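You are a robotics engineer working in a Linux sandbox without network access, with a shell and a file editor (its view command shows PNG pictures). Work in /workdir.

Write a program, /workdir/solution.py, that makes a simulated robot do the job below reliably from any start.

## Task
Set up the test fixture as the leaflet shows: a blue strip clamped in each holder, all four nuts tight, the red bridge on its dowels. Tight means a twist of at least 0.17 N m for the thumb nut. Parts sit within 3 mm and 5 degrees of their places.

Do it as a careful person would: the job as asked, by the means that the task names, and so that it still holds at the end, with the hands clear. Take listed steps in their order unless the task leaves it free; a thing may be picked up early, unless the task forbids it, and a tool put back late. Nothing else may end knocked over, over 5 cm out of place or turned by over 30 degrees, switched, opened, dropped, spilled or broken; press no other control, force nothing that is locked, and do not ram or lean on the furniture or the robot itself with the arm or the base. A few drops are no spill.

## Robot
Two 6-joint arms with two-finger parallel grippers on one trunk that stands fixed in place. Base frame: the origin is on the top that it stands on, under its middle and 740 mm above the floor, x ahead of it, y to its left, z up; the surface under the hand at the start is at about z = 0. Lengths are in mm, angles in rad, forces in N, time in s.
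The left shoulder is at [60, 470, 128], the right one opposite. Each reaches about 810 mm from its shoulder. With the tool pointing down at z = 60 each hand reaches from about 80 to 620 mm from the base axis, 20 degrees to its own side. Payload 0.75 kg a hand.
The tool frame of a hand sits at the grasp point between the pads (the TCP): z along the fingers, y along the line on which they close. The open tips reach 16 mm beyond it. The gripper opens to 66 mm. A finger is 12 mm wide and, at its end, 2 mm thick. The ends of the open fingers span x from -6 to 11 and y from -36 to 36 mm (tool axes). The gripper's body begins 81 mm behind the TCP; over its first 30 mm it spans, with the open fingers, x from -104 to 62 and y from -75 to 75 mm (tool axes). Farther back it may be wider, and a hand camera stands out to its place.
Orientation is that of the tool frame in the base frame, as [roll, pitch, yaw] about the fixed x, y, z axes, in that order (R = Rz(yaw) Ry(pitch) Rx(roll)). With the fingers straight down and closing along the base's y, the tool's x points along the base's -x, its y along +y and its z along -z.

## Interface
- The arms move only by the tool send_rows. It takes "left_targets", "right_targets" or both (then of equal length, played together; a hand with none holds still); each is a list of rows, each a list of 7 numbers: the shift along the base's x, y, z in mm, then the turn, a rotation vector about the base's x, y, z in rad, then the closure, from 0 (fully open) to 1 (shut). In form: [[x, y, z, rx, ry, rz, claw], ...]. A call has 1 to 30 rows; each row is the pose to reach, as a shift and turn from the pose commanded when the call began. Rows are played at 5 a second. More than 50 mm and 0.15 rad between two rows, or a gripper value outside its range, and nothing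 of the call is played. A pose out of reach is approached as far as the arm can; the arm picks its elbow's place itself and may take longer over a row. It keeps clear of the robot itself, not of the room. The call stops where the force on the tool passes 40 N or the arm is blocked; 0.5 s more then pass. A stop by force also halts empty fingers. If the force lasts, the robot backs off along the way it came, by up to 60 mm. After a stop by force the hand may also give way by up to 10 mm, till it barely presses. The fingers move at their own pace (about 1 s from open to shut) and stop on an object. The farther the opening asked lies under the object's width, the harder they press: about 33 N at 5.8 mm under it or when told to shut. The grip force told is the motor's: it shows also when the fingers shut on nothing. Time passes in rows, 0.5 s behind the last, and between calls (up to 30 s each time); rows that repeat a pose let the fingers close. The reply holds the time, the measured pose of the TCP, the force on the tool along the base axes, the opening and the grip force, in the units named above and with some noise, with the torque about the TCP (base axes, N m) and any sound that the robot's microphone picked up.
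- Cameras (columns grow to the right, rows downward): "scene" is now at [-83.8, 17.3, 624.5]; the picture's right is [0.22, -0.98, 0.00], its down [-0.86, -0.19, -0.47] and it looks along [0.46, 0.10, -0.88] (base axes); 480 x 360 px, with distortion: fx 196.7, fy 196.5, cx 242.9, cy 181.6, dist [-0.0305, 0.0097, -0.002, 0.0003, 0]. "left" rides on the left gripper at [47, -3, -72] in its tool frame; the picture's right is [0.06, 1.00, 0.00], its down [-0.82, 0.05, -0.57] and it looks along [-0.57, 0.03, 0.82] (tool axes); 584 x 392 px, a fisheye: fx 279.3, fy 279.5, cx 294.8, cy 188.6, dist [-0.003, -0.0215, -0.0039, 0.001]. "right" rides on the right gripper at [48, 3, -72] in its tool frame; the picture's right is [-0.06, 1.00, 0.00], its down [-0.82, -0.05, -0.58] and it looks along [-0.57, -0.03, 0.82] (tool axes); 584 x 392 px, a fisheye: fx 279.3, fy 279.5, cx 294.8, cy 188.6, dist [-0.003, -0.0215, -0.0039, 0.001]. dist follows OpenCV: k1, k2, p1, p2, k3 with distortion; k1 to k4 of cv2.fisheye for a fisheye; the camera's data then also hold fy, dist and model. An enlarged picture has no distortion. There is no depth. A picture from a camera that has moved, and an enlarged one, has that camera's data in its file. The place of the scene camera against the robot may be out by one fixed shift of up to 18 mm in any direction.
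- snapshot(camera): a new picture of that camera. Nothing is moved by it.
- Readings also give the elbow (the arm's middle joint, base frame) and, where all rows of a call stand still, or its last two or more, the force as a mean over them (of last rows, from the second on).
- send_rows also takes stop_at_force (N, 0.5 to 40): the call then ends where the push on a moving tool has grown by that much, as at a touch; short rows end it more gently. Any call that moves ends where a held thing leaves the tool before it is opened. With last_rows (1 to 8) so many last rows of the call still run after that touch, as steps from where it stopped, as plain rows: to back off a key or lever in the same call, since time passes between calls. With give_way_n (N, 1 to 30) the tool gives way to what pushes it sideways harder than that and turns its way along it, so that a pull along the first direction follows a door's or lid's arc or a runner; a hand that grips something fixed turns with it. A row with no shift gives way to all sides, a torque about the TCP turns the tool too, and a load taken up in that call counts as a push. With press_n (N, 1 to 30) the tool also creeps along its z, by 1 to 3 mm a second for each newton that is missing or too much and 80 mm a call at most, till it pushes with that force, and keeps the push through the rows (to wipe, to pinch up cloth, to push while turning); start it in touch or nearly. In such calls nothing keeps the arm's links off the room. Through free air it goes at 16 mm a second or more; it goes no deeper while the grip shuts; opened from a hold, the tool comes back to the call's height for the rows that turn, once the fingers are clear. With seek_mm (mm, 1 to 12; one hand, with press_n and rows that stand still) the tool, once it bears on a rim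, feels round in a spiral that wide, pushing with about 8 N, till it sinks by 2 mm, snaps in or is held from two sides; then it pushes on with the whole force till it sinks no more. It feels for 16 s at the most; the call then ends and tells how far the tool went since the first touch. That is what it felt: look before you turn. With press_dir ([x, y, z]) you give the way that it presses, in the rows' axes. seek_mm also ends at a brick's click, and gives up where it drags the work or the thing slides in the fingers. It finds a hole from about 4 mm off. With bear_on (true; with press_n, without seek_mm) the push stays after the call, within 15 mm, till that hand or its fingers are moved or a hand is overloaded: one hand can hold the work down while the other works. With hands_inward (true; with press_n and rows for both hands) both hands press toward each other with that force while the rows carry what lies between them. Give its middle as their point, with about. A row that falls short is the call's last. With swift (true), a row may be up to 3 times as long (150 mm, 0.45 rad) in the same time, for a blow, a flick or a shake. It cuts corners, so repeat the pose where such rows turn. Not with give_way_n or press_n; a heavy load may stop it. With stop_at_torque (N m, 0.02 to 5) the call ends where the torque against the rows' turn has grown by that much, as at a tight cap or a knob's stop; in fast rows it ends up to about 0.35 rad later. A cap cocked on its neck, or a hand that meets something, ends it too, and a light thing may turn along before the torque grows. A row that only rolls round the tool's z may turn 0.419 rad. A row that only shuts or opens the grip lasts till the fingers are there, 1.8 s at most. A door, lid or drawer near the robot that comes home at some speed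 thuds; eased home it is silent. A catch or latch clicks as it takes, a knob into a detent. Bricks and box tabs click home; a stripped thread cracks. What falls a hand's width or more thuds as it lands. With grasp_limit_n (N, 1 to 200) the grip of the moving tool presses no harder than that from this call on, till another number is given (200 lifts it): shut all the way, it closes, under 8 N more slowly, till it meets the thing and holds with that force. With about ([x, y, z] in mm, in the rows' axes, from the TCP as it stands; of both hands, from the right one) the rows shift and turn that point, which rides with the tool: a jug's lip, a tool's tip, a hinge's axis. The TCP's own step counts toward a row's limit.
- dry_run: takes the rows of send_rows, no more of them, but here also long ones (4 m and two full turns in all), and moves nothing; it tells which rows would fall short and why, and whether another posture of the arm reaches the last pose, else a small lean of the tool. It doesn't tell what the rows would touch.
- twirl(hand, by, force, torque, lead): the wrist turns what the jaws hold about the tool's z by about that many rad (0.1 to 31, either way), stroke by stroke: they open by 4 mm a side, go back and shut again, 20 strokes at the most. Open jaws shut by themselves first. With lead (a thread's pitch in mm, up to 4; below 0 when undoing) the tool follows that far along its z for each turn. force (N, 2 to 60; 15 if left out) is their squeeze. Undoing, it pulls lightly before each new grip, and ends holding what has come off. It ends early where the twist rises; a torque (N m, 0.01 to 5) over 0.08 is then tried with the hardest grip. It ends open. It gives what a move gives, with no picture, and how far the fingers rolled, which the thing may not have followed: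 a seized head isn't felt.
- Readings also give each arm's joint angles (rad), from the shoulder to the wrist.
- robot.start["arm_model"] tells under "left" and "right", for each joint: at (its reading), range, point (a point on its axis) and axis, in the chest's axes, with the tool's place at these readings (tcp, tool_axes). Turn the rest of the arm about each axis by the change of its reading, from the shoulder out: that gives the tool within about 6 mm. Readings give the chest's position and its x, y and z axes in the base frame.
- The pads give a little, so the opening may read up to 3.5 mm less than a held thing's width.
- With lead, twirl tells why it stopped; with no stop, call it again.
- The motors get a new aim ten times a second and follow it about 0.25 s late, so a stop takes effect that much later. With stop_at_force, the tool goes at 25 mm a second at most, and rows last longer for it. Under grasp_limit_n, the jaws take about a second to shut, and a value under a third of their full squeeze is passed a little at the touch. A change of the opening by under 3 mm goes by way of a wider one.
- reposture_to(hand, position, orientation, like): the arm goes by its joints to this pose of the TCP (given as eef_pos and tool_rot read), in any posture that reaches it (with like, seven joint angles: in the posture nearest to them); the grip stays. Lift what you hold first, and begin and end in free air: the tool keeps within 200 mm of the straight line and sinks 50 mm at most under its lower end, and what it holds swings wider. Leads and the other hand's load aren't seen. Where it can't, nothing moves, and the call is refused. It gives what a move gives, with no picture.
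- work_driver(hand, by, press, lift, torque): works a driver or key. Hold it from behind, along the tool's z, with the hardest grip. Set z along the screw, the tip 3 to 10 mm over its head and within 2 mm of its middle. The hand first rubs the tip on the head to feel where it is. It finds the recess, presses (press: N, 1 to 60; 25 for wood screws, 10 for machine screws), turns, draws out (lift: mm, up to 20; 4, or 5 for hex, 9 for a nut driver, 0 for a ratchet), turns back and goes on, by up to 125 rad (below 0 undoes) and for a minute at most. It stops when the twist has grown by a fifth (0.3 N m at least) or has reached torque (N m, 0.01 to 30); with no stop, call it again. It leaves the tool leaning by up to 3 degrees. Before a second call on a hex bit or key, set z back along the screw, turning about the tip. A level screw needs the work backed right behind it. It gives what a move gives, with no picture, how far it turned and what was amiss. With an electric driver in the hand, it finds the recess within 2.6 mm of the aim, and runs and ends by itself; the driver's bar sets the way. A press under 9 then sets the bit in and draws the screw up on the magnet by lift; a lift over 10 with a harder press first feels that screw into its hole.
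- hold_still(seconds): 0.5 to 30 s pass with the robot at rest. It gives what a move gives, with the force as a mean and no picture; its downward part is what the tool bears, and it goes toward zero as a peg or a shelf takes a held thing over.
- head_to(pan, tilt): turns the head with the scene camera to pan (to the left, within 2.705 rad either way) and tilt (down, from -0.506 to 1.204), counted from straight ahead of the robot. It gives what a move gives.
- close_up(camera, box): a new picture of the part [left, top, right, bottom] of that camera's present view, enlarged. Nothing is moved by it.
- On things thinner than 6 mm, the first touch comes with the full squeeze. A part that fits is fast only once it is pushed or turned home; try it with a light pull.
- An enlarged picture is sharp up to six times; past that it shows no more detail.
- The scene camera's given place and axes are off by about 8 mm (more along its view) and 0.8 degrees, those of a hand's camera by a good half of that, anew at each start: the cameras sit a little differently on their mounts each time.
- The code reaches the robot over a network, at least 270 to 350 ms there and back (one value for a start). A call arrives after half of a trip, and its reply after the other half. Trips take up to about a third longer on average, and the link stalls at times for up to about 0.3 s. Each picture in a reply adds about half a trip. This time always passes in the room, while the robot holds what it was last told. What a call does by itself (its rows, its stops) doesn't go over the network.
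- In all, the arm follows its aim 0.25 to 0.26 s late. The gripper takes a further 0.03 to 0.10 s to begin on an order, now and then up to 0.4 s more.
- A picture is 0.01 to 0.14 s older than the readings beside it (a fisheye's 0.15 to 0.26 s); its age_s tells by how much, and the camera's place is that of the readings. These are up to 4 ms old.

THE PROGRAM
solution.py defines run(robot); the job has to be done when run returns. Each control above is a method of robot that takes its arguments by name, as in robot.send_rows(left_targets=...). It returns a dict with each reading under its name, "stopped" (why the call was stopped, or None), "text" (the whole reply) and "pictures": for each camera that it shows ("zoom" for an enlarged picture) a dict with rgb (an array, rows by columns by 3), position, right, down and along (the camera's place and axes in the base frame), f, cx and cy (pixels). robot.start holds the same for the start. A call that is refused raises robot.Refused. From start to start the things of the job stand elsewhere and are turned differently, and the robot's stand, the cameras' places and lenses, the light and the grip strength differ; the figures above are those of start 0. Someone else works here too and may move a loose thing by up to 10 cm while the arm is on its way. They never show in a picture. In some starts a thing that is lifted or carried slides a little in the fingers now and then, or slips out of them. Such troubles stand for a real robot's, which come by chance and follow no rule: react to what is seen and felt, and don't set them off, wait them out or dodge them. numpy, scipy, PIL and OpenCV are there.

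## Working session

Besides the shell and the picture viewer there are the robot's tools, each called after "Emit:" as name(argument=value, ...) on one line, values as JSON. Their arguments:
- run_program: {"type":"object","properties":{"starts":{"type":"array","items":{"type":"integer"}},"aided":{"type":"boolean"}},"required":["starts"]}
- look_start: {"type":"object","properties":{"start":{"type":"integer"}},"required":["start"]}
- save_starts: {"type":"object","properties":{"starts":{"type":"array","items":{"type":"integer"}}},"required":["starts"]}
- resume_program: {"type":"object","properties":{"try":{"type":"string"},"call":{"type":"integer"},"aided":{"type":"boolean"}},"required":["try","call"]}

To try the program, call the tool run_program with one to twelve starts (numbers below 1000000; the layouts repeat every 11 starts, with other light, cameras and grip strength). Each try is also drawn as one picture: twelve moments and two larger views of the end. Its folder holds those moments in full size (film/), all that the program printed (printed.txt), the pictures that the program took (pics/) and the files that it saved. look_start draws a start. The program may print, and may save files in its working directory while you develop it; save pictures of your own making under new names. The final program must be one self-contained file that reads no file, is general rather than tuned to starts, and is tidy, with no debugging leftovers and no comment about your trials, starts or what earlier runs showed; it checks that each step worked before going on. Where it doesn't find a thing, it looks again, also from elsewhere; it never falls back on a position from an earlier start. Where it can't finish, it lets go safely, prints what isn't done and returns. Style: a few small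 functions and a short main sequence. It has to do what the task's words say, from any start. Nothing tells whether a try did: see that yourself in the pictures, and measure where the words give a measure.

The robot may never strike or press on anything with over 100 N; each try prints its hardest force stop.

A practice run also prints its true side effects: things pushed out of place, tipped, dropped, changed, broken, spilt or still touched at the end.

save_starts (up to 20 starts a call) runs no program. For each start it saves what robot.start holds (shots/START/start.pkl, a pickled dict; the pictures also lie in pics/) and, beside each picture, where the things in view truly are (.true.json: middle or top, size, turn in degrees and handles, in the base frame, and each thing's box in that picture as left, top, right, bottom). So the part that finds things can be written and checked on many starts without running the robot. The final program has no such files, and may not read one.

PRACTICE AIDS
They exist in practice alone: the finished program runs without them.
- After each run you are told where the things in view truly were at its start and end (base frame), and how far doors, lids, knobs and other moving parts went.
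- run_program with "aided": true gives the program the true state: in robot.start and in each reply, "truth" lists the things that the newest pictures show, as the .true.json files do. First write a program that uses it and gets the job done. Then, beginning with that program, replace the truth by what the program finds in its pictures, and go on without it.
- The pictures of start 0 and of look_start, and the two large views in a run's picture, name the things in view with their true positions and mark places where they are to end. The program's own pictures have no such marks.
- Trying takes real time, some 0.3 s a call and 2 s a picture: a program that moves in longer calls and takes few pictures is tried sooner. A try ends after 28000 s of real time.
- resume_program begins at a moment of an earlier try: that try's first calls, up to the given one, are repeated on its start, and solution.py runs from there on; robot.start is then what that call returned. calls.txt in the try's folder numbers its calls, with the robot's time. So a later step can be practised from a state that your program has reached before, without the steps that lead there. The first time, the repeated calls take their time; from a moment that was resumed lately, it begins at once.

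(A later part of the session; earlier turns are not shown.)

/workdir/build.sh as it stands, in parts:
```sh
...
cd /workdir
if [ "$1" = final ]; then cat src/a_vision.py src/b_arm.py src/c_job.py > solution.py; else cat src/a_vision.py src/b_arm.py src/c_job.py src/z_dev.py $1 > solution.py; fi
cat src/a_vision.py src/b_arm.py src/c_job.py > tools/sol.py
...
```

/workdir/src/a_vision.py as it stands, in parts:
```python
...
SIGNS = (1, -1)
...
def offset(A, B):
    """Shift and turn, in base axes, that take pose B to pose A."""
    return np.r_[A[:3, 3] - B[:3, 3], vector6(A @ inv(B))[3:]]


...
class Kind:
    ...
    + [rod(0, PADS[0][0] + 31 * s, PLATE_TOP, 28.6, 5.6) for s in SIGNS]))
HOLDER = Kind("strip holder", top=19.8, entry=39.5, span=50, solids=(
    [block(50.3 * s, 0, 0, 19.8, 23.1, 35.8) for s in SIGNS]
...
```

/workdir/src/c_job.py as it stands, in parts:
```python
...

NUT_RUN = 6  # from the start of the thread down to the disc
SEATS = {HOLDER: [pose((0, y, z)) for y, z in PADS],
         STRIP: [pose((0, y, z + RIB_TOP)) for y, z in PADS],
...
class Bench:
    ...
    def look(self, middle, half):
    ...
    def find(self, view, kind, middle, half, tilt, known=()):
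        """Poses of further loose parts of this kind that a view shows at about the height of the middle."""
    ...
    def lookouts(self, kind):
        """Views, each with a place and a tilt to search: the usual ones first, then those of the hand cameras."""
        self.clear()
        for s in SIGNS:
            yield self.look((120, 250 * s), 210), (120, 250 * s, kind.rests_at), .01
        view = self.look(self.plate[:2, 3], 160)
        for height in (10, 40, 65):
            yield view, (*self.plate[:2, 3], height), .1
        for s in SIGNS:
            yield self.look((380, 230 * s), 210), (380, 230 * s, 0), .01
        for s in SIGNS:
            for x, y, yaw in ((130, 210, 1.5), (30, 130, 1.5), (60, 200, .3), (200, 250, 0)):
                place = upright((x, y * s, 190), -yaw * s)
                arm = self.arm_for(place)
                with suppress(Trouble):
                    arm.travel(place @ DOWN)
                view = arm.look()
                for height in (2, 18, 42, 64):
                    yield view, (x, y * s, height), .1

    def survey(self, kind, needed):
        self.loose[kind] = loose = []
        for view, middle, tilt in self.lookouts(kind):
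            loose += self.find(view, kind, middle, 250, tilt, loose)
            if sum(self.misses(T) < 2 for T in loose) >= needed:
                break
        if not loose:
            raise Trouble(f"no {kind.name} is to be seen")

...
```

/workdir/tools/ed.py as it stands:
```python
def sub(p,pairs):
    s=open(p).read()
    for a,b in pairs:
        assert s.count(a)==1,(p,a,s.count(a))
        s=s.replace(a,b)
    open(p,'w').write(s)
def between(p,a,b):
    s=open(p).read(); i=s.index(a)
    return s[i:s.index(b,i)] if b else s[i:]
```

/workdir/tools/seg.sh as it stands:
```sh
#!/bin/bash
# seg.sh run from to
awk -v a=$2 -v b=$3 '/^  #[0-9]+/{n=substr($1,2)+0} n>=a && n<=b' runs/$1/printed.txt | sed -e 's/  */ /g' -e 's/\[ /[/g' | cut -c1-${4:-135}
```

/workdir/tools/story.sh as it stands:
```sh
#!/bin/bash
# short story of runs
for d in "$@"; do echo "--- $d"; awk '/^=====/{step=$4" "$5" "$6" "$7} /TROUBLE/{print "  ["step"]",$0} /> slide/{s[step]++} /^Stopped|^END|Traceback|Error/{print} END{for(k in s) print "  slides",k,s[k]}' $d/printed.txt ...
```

View /workdir/runs/015_start30/film.png

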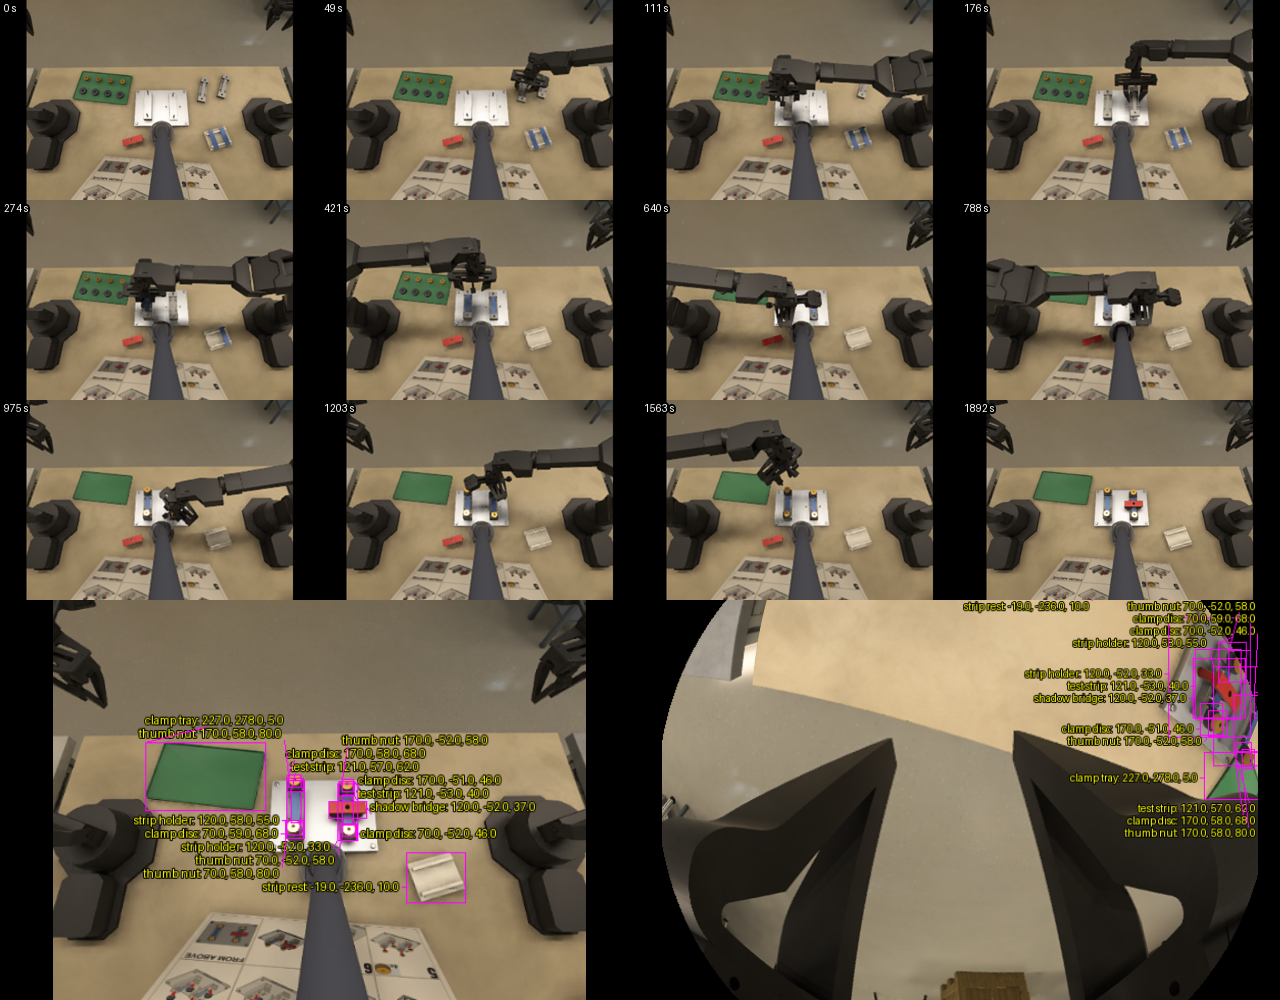

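```bash
cd /workdir; cat > tools/scores.py <<'EOF'
import pickle, numpy as np, sys, glob, collections
S=collections.defaultdict(list)
least={'strip':.78,'bridge':.6}
for d in sorted(sum((glob.glob('runs/'+a) for a in sys.argv[1:]), [])):
    for e in pickle.load(open(f'{d}/log.pkl','rb'))['log']:
        if e['call']=='fit':
            cam='scene' if e['camera'][2,3]>500 else 'hand'
            sc=e['fit']['score']
            if sc>least.get(e['name'],.5): S[e['name'],e['who'],cam].append((sc,d[5:],e['n'],e['fit']['pose'][:3,3].round()))
for k,v in sorted(S.items()):
    if k[0] in('fingers','base plate'): continue
    v.sort(key=lambda x:x[0]); s=np.array([x[0] for x in v])
    print(k,len(s),np.percentile(s,[0,2,5,25,50,100]).round(2))
    if k[2]=='scene':
        for x in v[:7]: print('        ',round(x[0],2),*x[1:])
EOF
python3 tools/scores.py '014_*' '015_*'
```

```text
('bridge', '<genexpr>', 'hand') 88 [0.89 0.89 0.89 0.9  0.92 0.97]
('bridge', 'find', 'hand') 42 [0.67 0.79 0.93 0.93 0.94 1.02]
('bridge', 'find', 'scene') 18 [0.8  0.8  0.8  0.83 0.85 0.97]
         0.8 015_start33 821 [265. -93.  -1.]
         0.8 015_start26 808 [ 268. -170.   -3.]
         0.8 014_start29 730 [ 252. -206.   -2.]
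         0.82 015_start33 810 [ 210. -145.   -2.]
         0.82 014_start25 865 [ 260. -149.   -3.]
         0.83 015_start40 822 [ 238. -210.   -3.]
         0.83 015_start25 844 [ 260. -149.   -3.]
('bridge', 'inspect', 'hand') 17 [0.92 0.92 0.93 0.93 0.94 1.04]
('clamp disc', '<genexpr>', 'hand') 328 [0.66 0.67 0.68 0.71 0.74 0.88]
('clamp disc', 'find', 'hand') 339 [0.5  0.52 0.54 0.81 0.84 0.99]
('clamp disc', 'find', 'scene') 99 [0.53 0.57 0.64 0.68 0.69 0.77]
         0.53 014_start31 403 [  54. -356.    5.]
         0.57 014_start31 191 [  53. -356.    4.]
         0.57 015_start31 227 [  53. -356.    4.]
         0.58 015_start31 292 [  53. -356.    4.]
         0.58 014_start31 345 [  53. -356.    4.]
         0.64 014_start23 181 [181. 379.   4.]
         0.66 014_start24 239 [212. 384.   4.]
('clamp disc', 'inspect', 'hand') 80 [0.67 0.68 0.69 0.72 0.76 0.87]
('strip', '<genexpr>', 'hand') 184 [0.85 0.94 0.96 0.98 0.99 1.02]
('strip', 'find', 'hand') 154 [0.79 0.86 0.93 1.   1.02 1.07]
('strip', 'find', 'scene') 48 [0.92 0.92 0.92 0.92 0.94 0.97]
         0.92 015_start28 152 [203. 290.  20.]
         0.92 015_start38 193 [280. 334.  20.]
         0.92 015_start28 152 [214. 338.  20.]
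         0.92 014_start28 181 [203. 290.  20.]
         0.92 015_start28 184 [214. 339.  19.]
         0.92 015_start28 171 [214. 339.  19.]
         0.92 014_start28 181 [214. 338.  20.]
('strip', 'inspect', 'hand') 45 [0.99 1.   1.   1.01 1.01 1.05]
('strip holder', '<genexpr>', 'hand') 172 [0.67 0.68 0.7  0.73 0.74 0.83]
('strip holder', 'find', 'hand') 147 [0.53 0.65 0.67 0.72 0.76 0.82]
('strip holder', 'find', 'scene') 68 [0.5  0.5  0.51 0.58 0.61 0.67]
         0.5 015_start23 4 [ 253. -271.    1.]
         0.5 014_start23 4 [ 253. -271.    1.]
         0.51 015_start23 4 [ 198. -181.    0.]
         0.51 014_start23 4 [ 198. -181.    0.]
         0.51 014_start24 4 [ 189. -189.    2.]
         0.51 015_start35 4 [ 275. -268.    1.]
         0.51 014_start23 68 [ 222. -314.    1.]
('strip holder', 'inspect', 'hand') 43 [0.67 0.67 0.68 0.7  0.71 0.76]
('strip holder', 'see_held', 'hand') 48 [0.64 0.65 0.65 0.67 0.72 0.82]
('thumb nut', '<genexpr>', 'hand') 388 [0.53 0.6  0.63 0.7  0.75 0.88]
('thumb nut', 'find', 'hand') 338 [0.57 0.72 0.75 0.83 0.88 1.03]
('thumb nut', 'find', 'scene') 133 [0.5  0.6  0.64 0.7  0.74 0.89]
         0.5 014_start31 1100 [476. 113.  -0.]
         0.51 014_start31 1113 [476. 113.  -0.]
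         0.56 014_start24 406 [65. 53.  4.]
         0.62 015_start35 378 [71. 58.  4.]
         0.63 014_start31 725 [501. 326.   1.]
         0.63 014_start31 663 [ 330. -160.    6.]
         0.63 014_start31 811 [595. 304.   1.]
('thumb nut', 'inspect', 'hand') 148 [0.58 0.62 0.68 0.75 0.8  0.92]
('thumb nut', 'straddle', 'hand') 94 [0.64 0.66 0.69 0.72 0.77 0.89]
```

```bash
cd /workdir; python3 - <<'EOF'
import pickle, numpy as np, glob
for d in sorted(glob.glob('runs/014_*')+glob.glob('runs/015_start3[358]')+glob.glob('runs/015_start40')):
    out=[]
    for e in pickle.load(open(f'{d}/log.pkl','rb'))['log']:
        if e['call']=='fit' and e['who']=='find' and e['name']=='strip holder' and e['camera'][2,3]>500 and e['n']<10 and e['fit']['score']>.25:
            out.append(f"{e['fit']['score']:.2f}@{e['fit']['pose'][:2,3].round().astype(int)}")
    print(d[5:],*out)
print()
for d in sorted(glob.glob('runs/01[45]_*')):
    for e in pickle.load(open(f'{d}/log.pkl','rb'))['log']:
        if e['call']=='fit' and e['who']=='find' and e['name']=='thumb nut' and e['camera'][2,3]>500 and .5<e['fit']['score']<.68:
            print(d[5:],e['n'],round(e['fit']['score'],2),round(e['fit']['size']),e['fit']['pose'][:3,3].round())
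EOF
```

```text
014_start22 0.60@[ 24 245] 0.63@[ -8 342]
014_start23 0.50@[ 253 -271] 0.51@[ 198 -181] 0.31@[  98 -163]
014_start24 0.49@[ 273 -271] 0.51@[ 189 -189] 0.51@[ 169 -180]
014_start25 0.65@[ 19 327] 0.61@[ 11 237]
014_start26 0.62@[ 48 208] 0.59@[ 75 294]
014_start27 0.65@[ 88 346] 0.61@[ 94 226]
014_start28 0.65@[ 37 354] 0.58@[ -6 252] 0.33@[-105  267]
014_start29 0.60@[ 73 232] 0.63@[ 80 328]
014_start30 0.58@[ 218 -305] 0.60@[ 200 -203]
014_start31 0.61@[  8 221] 0.63@[  2 311] 0.31@[-99 315]
014_start32 0.58@[  7 248] 0.63@[ -1 337]
015_start33 0.59@[ 19 241] 0.58@[-13 339]
015_start35 0.54@[ 192 -185] 0.51@[ 275 -268]
015_start38 0.67@[ 80 360] 0.61@[ 85 240]
015_start40 0.62@[ 59 229] 0.64@[ 66 326]

014_start23 348 0.68 86 [247. 383.   5.]
014_start23 482 0.66 86 [244. 381.   4.]
014_start23 680 0.67 87 [233. 376.   4.]
014_start23 730 0.68 87 [232. 375.   5.]
014_start24 406 0.65 90 [278. 377.   5.]
014_start24 406 0.56 46 [65. 53.  4.]
014_start30 376 0.68 48 [52. 54.  4.]
014_start30 479 0.67 48 [52. 54.  4.]
014_start30 620 0.64 72 [72. 89.  4.]
014_start30 620 0.67 48 [52. 54.  4.]
014_start30 721 0.66 88 [73. 91.  5.]
014_start30 721 0.66 48 [52. 54.  4.]
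014_start31 522 0.65 102 [ 331. -161.    4.]
014_start31 592 0.64 102 [ 331. -162.    3.]
014_start31 663 0.63 102 [ 330. -160.    6.]
014_start31 725 0.63 124 [501. 326.   1.]
014_start31 811 0.63 118 [595. 304.   1.]
014_start31 866 0.68 132 [ 336. -162.   -1.]
014_start31 924 0.66 101 [ 333. -161.    3.]
014_start31 976 0.65 102 [ 332. -161.    3.]
014_start31 1038 0.65 101 [ 333. -161.    3.]
014_start31 1100 0.5 121 [476. 113.  -0.]
014_start31 1113 0.51 121 [476. 113.  -0.]
015_start23 375 0.68 86 [248. 385.   5.]
015_start23 375 0.64 41 [56. 60.  4.]
015_start30 421 0.67 48 [52. 54.  4.]
015_start35 378 0.62 46 [71. 58.  4.]
```

```bash
cd /workdir; python3 - <<'EOF'
import pickle, numpy as np, glob
for d in sorted(glob.glob('runs/01[45]_*')):
    for e in pickle.load(open(f'{d}/log.pkl','rb'))['log']:
        if e['call']=='fit' and e['name']=='strip holder' and .38<e['fit']['score']<.6 and e['camera'][2,3]<500:
            print(d[5:],e['n'],e['who'],round(e['fit']['score'],2),round(e['fit']['size']),e['fit']['pose'][:3,3].round())
print()
for d in sorted(glob.glob('runs/01[45]_*')):
    for e in pickle.load(open(f'{d}/log.pkl','rb'))['log']:
        if e['call']=='fit' and e['name']=='clamp disc' and .5<e['fit']['score']<.68 and e['camera'][2,3]<500 and e['who']=='find':
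            print(d[5:],e['n'],e['who'],round(e['fit']['score'],2),round(e['fit']['size']),e['fit']['pose'][:3,3].round())
EOF
```

```text
014_start22 18 find 0.43 633 [-65. 203.  -2.]
014_start26 16 find 0.39 698 [-49. 191.  -1.]
014_start30 17 find 0.39 695 [ 102. -175.   -2.]
014_start31 18 find 0.41 617 [-88. 248.  -0.]
014_start32 16 find 0.45 1126 [-93. 314.  -2.]
014_start32 88 find 0.44 607 [-93. 311.  -2.]
014_start32 120 find 0.53 1044 [113. -76.  38.]
014_start32 172 find 0.39 720 [117. -81.  59.]
014_start32 218 find 0.4 752 [117. -79.  61.]
014_start32 261 find 0.4 814 [ 77. -21.  37.]
014_start32 264 find 0.39 715 [117. -80.  60.]
014_start32 279 find 0.46 581 [-93. 311.  -2.]
015_start26 16 find 0.39 700 [-49. 191.  -1.]
015_start26 115 find 0.4 689 [-19. 235.  -1.]
015_start32 16 find 0.45 1125 [-93. 314.  -2.]
015_start33 105 find 0.39 678 [-144.  287.   -2.]

014_start24 298 find 0.53 238 [256. 192.  -1.]
014_start24 337 find 0.54 244 [263. 255.   0.]
014_start24 372 find 0.57 266 [273. 372.  -3.]
014_start24 372 find 0.54 248 [267. 313.  -3.]
014_start25 259 find 0.51 292 [   5. -146.   -5.]
014_start25 301 find 0.52 294 [  24. -205.   -4.]
014_start25 303 find 0.52 330 [  38. -264.  -12.]
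014_start25 303 find 0.53 206 [  31. -210.    4.]
014_start25 340 find 0.51 312 [  41. -262.  -10.]
014_start25 407 find 0.51 317 [  46. -263.   -8.]
014_start25 483 find 0.51 314 [  48. -264.   -7.]
014_start27 285 find 0.53 321 [  46. -241.  -18.]
014_start28 417 find 0.64 287 [  66. -330.   17.]
014_start29 294 find 0.54 321 [   9. -304.  -13.]
014_start29 294 find 0.61 328 [ 111. -196.    9.]
014_start31 466 find 0.51 275 [ -17. -345.  -10.]
014_start31 468 find 0.54 283 [ -22. -344.  -11.]
015_start25 284 find 0.52 292 [   4. -146.   -5.]
015_start25 335 find 0.54 287 [  23. -204.   -5.]
015_start25 372 find 0.51 312 [  41. -262.   -8.]
015_start26 287 find 0.52 331 [  33. -200.  -13.]
015_start35 336 find 0.5 256 [282. 318.   2.]
```

```bash
cd /workdir; tools/story.sh runs/0* | grep -E "^---|left the tool|slipped" | grep -B1 -E "left the tool|slipped" | grep -v '^--$' | cut -c1-110; for r in 015_start28:167 015_start30:262 015_start31:287 015_start35:326; do n=${r#*:}; tools/seg.sh ${r%:*} $((n-3)) $n 150; done
```

```text
--- runs/008_start2
  [[ 181.05 -194.32 0.42]] TROUBLE stopped in row 10 (right hand): the held thing left the tool; the commanded
--- runs/009_start2
  [[ 181.05 -194.32 0.42]] TROUBLE stopped in row 8 (right hand): the held thing left the tool; the commanded 
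--- runs/009_start6
  [[ 33.72 335.21 0.03]] TROUBLE stopped in row 6 (left hand): the held thing left the tool; the commanded pos
  [   ] TROUBLE stopped in row 9 (right hand): the held thing left the tool; the commanded pose is now the mea
  [   ] TROUBLE stopped in row 9 (right hand): the held thing left the tool; the commanded pose is now the mea
--- runs/009_start9
  [   ] TROUBLE stopped in row 9 (right hand): the held thing left the tool; the commanded pose is now the mea
--- runs/014_start23
  [tighten [ 50. -58.] TROUBLE #896 stopped in row 7 (left hand): the held thing left the tool; the commanded 
  [tighten [ 50. -58.] TROUBLE #909 stopped in row 5 (left hand): the held thing left the tool; the commanded 
  [tighten [ 50. -58.] TROUBLE #922 stopped in row 4 (left hand): the held thing left the tool; the commanded 
  [tighten [ 50. -58.] TROUBLE #937 stopped in row 7 (left hand): the held thing left the tool; the commanded 
  [tighten [ 50. -58.] TROUBLE #953 stopped in row 8 (left hand): the held thing left the tool; the commanded 
  [tighten [ 50. -58.] TROUBLE #967 stopped in row 5 (left hand): the held thing left the tool; the commanded 
--- runs/014_start24
  [install strip  ] TROUBLE #148 stopped in row 1 (right hand): the held thing left the tool; the commanded po
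--- runs/014_start25
  [install strip holder ] TROUBLE #23 stopped in row 10 (left hand): the held thing left the tool; the command
--- runs/014_start28
  [install strip holder ] TROUBLE #111 stopped in row 6 (left hand): the held thing left the tool; the command
  [install clamp disc ] TROUBLE #396 stopped in row 9 (right hand): the held thing left the tool; the commande
  [install thumb nut ] TROUBLE #631 stopped in row 9 (right hand): the held thing left the tool; the commanded
--- runs/014_start29
  [tighten [-50. 52. 56.8]] TROUBLE #617 stopped in row 10 (left hand): the held thing left the tool; the comm
--- runs/014_start31
  [install clamp disc ] TROUBLE #441 stopped in row 2 (right hand): the held thing left the tool; the commande
  [install thumb nut ] TROUBLE #517 stopped in row 9 (right hand): the held thing left the tool; the commanded
--- runs/015_start28
  [install strip  ] TROUBLE #167 stopped in row 8 (left hand): the held thing left the tool; the commanded pos
--- runs/015_start30
  [install clamp disc ] TROUBLE #262 stopped in row 9 (left hand): the held thing left the tool; the commanded
--- runs/015_start31
  [install clamp disc ] TROUBLE #287 stopped in row 9 (right hand): the held thing left the tool; the commande
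--- runs/015_start35
  [install clamp disc ] TROUBLE #326 stopped in row 1 (left hand): the held thing left the tool; the commanded
 #164 t251 grip l [0. 0. 0.] -> [203.3 289.2 32.3] [-0.4 -0. -13.4] F [-0.6, -1.9, 7.2] -0.12 gap 18.1 
 #165 t253 pick l [4.6 -5.8 8.4] -> [205.1 288.2 35. ] [-0.7 -0.8 -12.9] F [1.6, -1.6, -5.7] 0.03 gap 18.1 
 #166 t255 move l [-2. -0.9 98.6] -> [207.3 286. 132.1] [-0.8 -1. -13.1] F [0.0, -1.4, -7.3] 0.02 gap 18.1 
 #167 t257 move l [-77.1 -293.8 -5.3] -> [172.6 144.4 129. ] [-0. -1.6 -7.2] F [3.2, -9.5, 1.6] 0.03 gap 0.0 stopped in row 8 (left hand): the held th
TROUBLE #167 stopped in row 8 (left hand): the held thing left the tool; the commanded pose is now the measured one
 #259 t451 step_down l [-0.3 1.4 -0. ] -> [179.2 187.6 20.4] [-0.3 -0.2 -66.7] F [0.2, -0.5, 2.2] 0.01 gap 48.1 
 > come_down 10 calls [0.02 -0.72 -2.14 -0.3 0.21 0.09]
 #260 t453 grip l [0. 0. 0.] -> [178.6 188.2 20.1] [-0.3 -0. -66.9] F [1.7, -5.8, 6.5] 0.02 gap 33.1 
 #261 t454 pick l [2.9 -6.8 8.1] -> [179.2 186.6 20.2] [-0.3 -0.5 -66.9] F [1.4, -4.3, -7.0] -0.04 gap 33.1 
 #262 t457 move l [-1.2 0. 118.9] -> [181.3 183.8 138. ] [-0.2 -0.8 -66.4] F [1.4, -2.7, 1.4] 0.01 gap 0.0 stopped in row 9 (left hand): the held thin
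TROUBLE #262 stopped in row 9 (left hand): the held thing left the tool; the commanded pose is now the measured one
 #284 t454 step_down r [-0.5 -0.4 -4.9] -> [65.8 -237.6 25.4] [-0.2 -14.2 88.3] F [0.1, 1.5, 6.2] 0.04 gap 48.1 
 > come_down 2 calls [0.13 -0.69 0.4 -0.08 -0.14 -0.23]
 #285 t455 grip r [0. 0. 0.] -> [65.7 -237.8 25.1] [0.2 -14.1 88.4] F [0.2, 3.1, 6.2] -0.04 gap 32.7 
 #286 t456 pick r [0.2 7.4 9.8] -> [65.1 -236.5 28.4] [0.2 -15.1 88.3] F [1.7, -0.4, -7.7] -0.06 gap 32.7 
 #287 t459 move r [-0.7 0.1 111.3] -> [64.4 -232. 139.2] [0.4 -15.6 88.5] F [1.1, 0.2, 4.5] 0.0 gap 0.1 stopped in row 9 (right hand): the held thing 
TROUBLE #287 stopped in row 9 (right hand): the held thing left the tool; the commanded pose is now the measured one
 #323 t551 grip l [0. 0. 0.] -> [224.5 386.3 23.6] [-0.3 0.1 -27.3] F [2.6, -3.4, 4.2] -0.02 gap 32.7 
 #324 t552 pick l [6.6 -3.4 7.8] -> [227.7 385.9 28.5] [-0.2 -1.2 -27. ] F [-0.4, -0.5, -8.3] 0.05 gap 32.7 
 #325 t555 move l [-0.6 -1.1 109.9] -> [230.4 384. 138.2] [-0.3 -1.2 -27. ] F [1.3, -0.5, -6.9] -0.05 gap 0.0 
 #326 t556 move l [-38.7 -322.1 -3.4] -> [232. 383. 138.6] [-0.3 -1.4 -26.9] F [6.3, -3.4, 2.1] -0.01 gap 0.0 stopped in row 1 (left hand): the held t
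TROUBLE #326 stopped in row 1 (left hand): the held thing left the tool; the commanded pose is now the measured one
```

```bash
cd /workdir; cp -r src src_v4; PYTHONPATH=tools python3 - <<'EOF'
from ed import sub
sub('src/a_vision.py',[('HOLDER = Kind("strip holder", top=19.8, entry=39.5, span=50, solids=(','HOLDER = Kind("strip holder", top=19.8, entry=39.5, span=50, least=.47, solids=(')])
sub('src/c_job.py',[
('''        for s in SIGNS:
            yield self.look((380, 230 * s), 210), (380, 230 * s, 0), .01
''',''),
('''            loose += self.find(view, kind, middle, 250, tilt, loose)
''','''            found = self.find(view, kind, middle, 250, tilt, loose)
            loose += [T for T in found if abs(offset(T, self.plate)[0]) < WORK_DEPTH]
'''),
('''NUT_RUN = 6  # from the start of the thread down to the disc
''','''WORK_DEPTH = 215  # before and behind the plate's middle; what seems to lie farther is printed on the leaflet
NUT_RUN = 6  # from the start of the thread down to the disc
'''),
])
EOF
./build.sh && python3 tools/mock.py | tail -3
```

```text
p 0.004 calls 609
Stopped: a thumb nut is not on its stud. Not done: tighten a thumb nut, tighten a thumb nut, tighten a thumb nut, tighten a thumb nut, fit a bridge
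p 0.02 calls 1026
```

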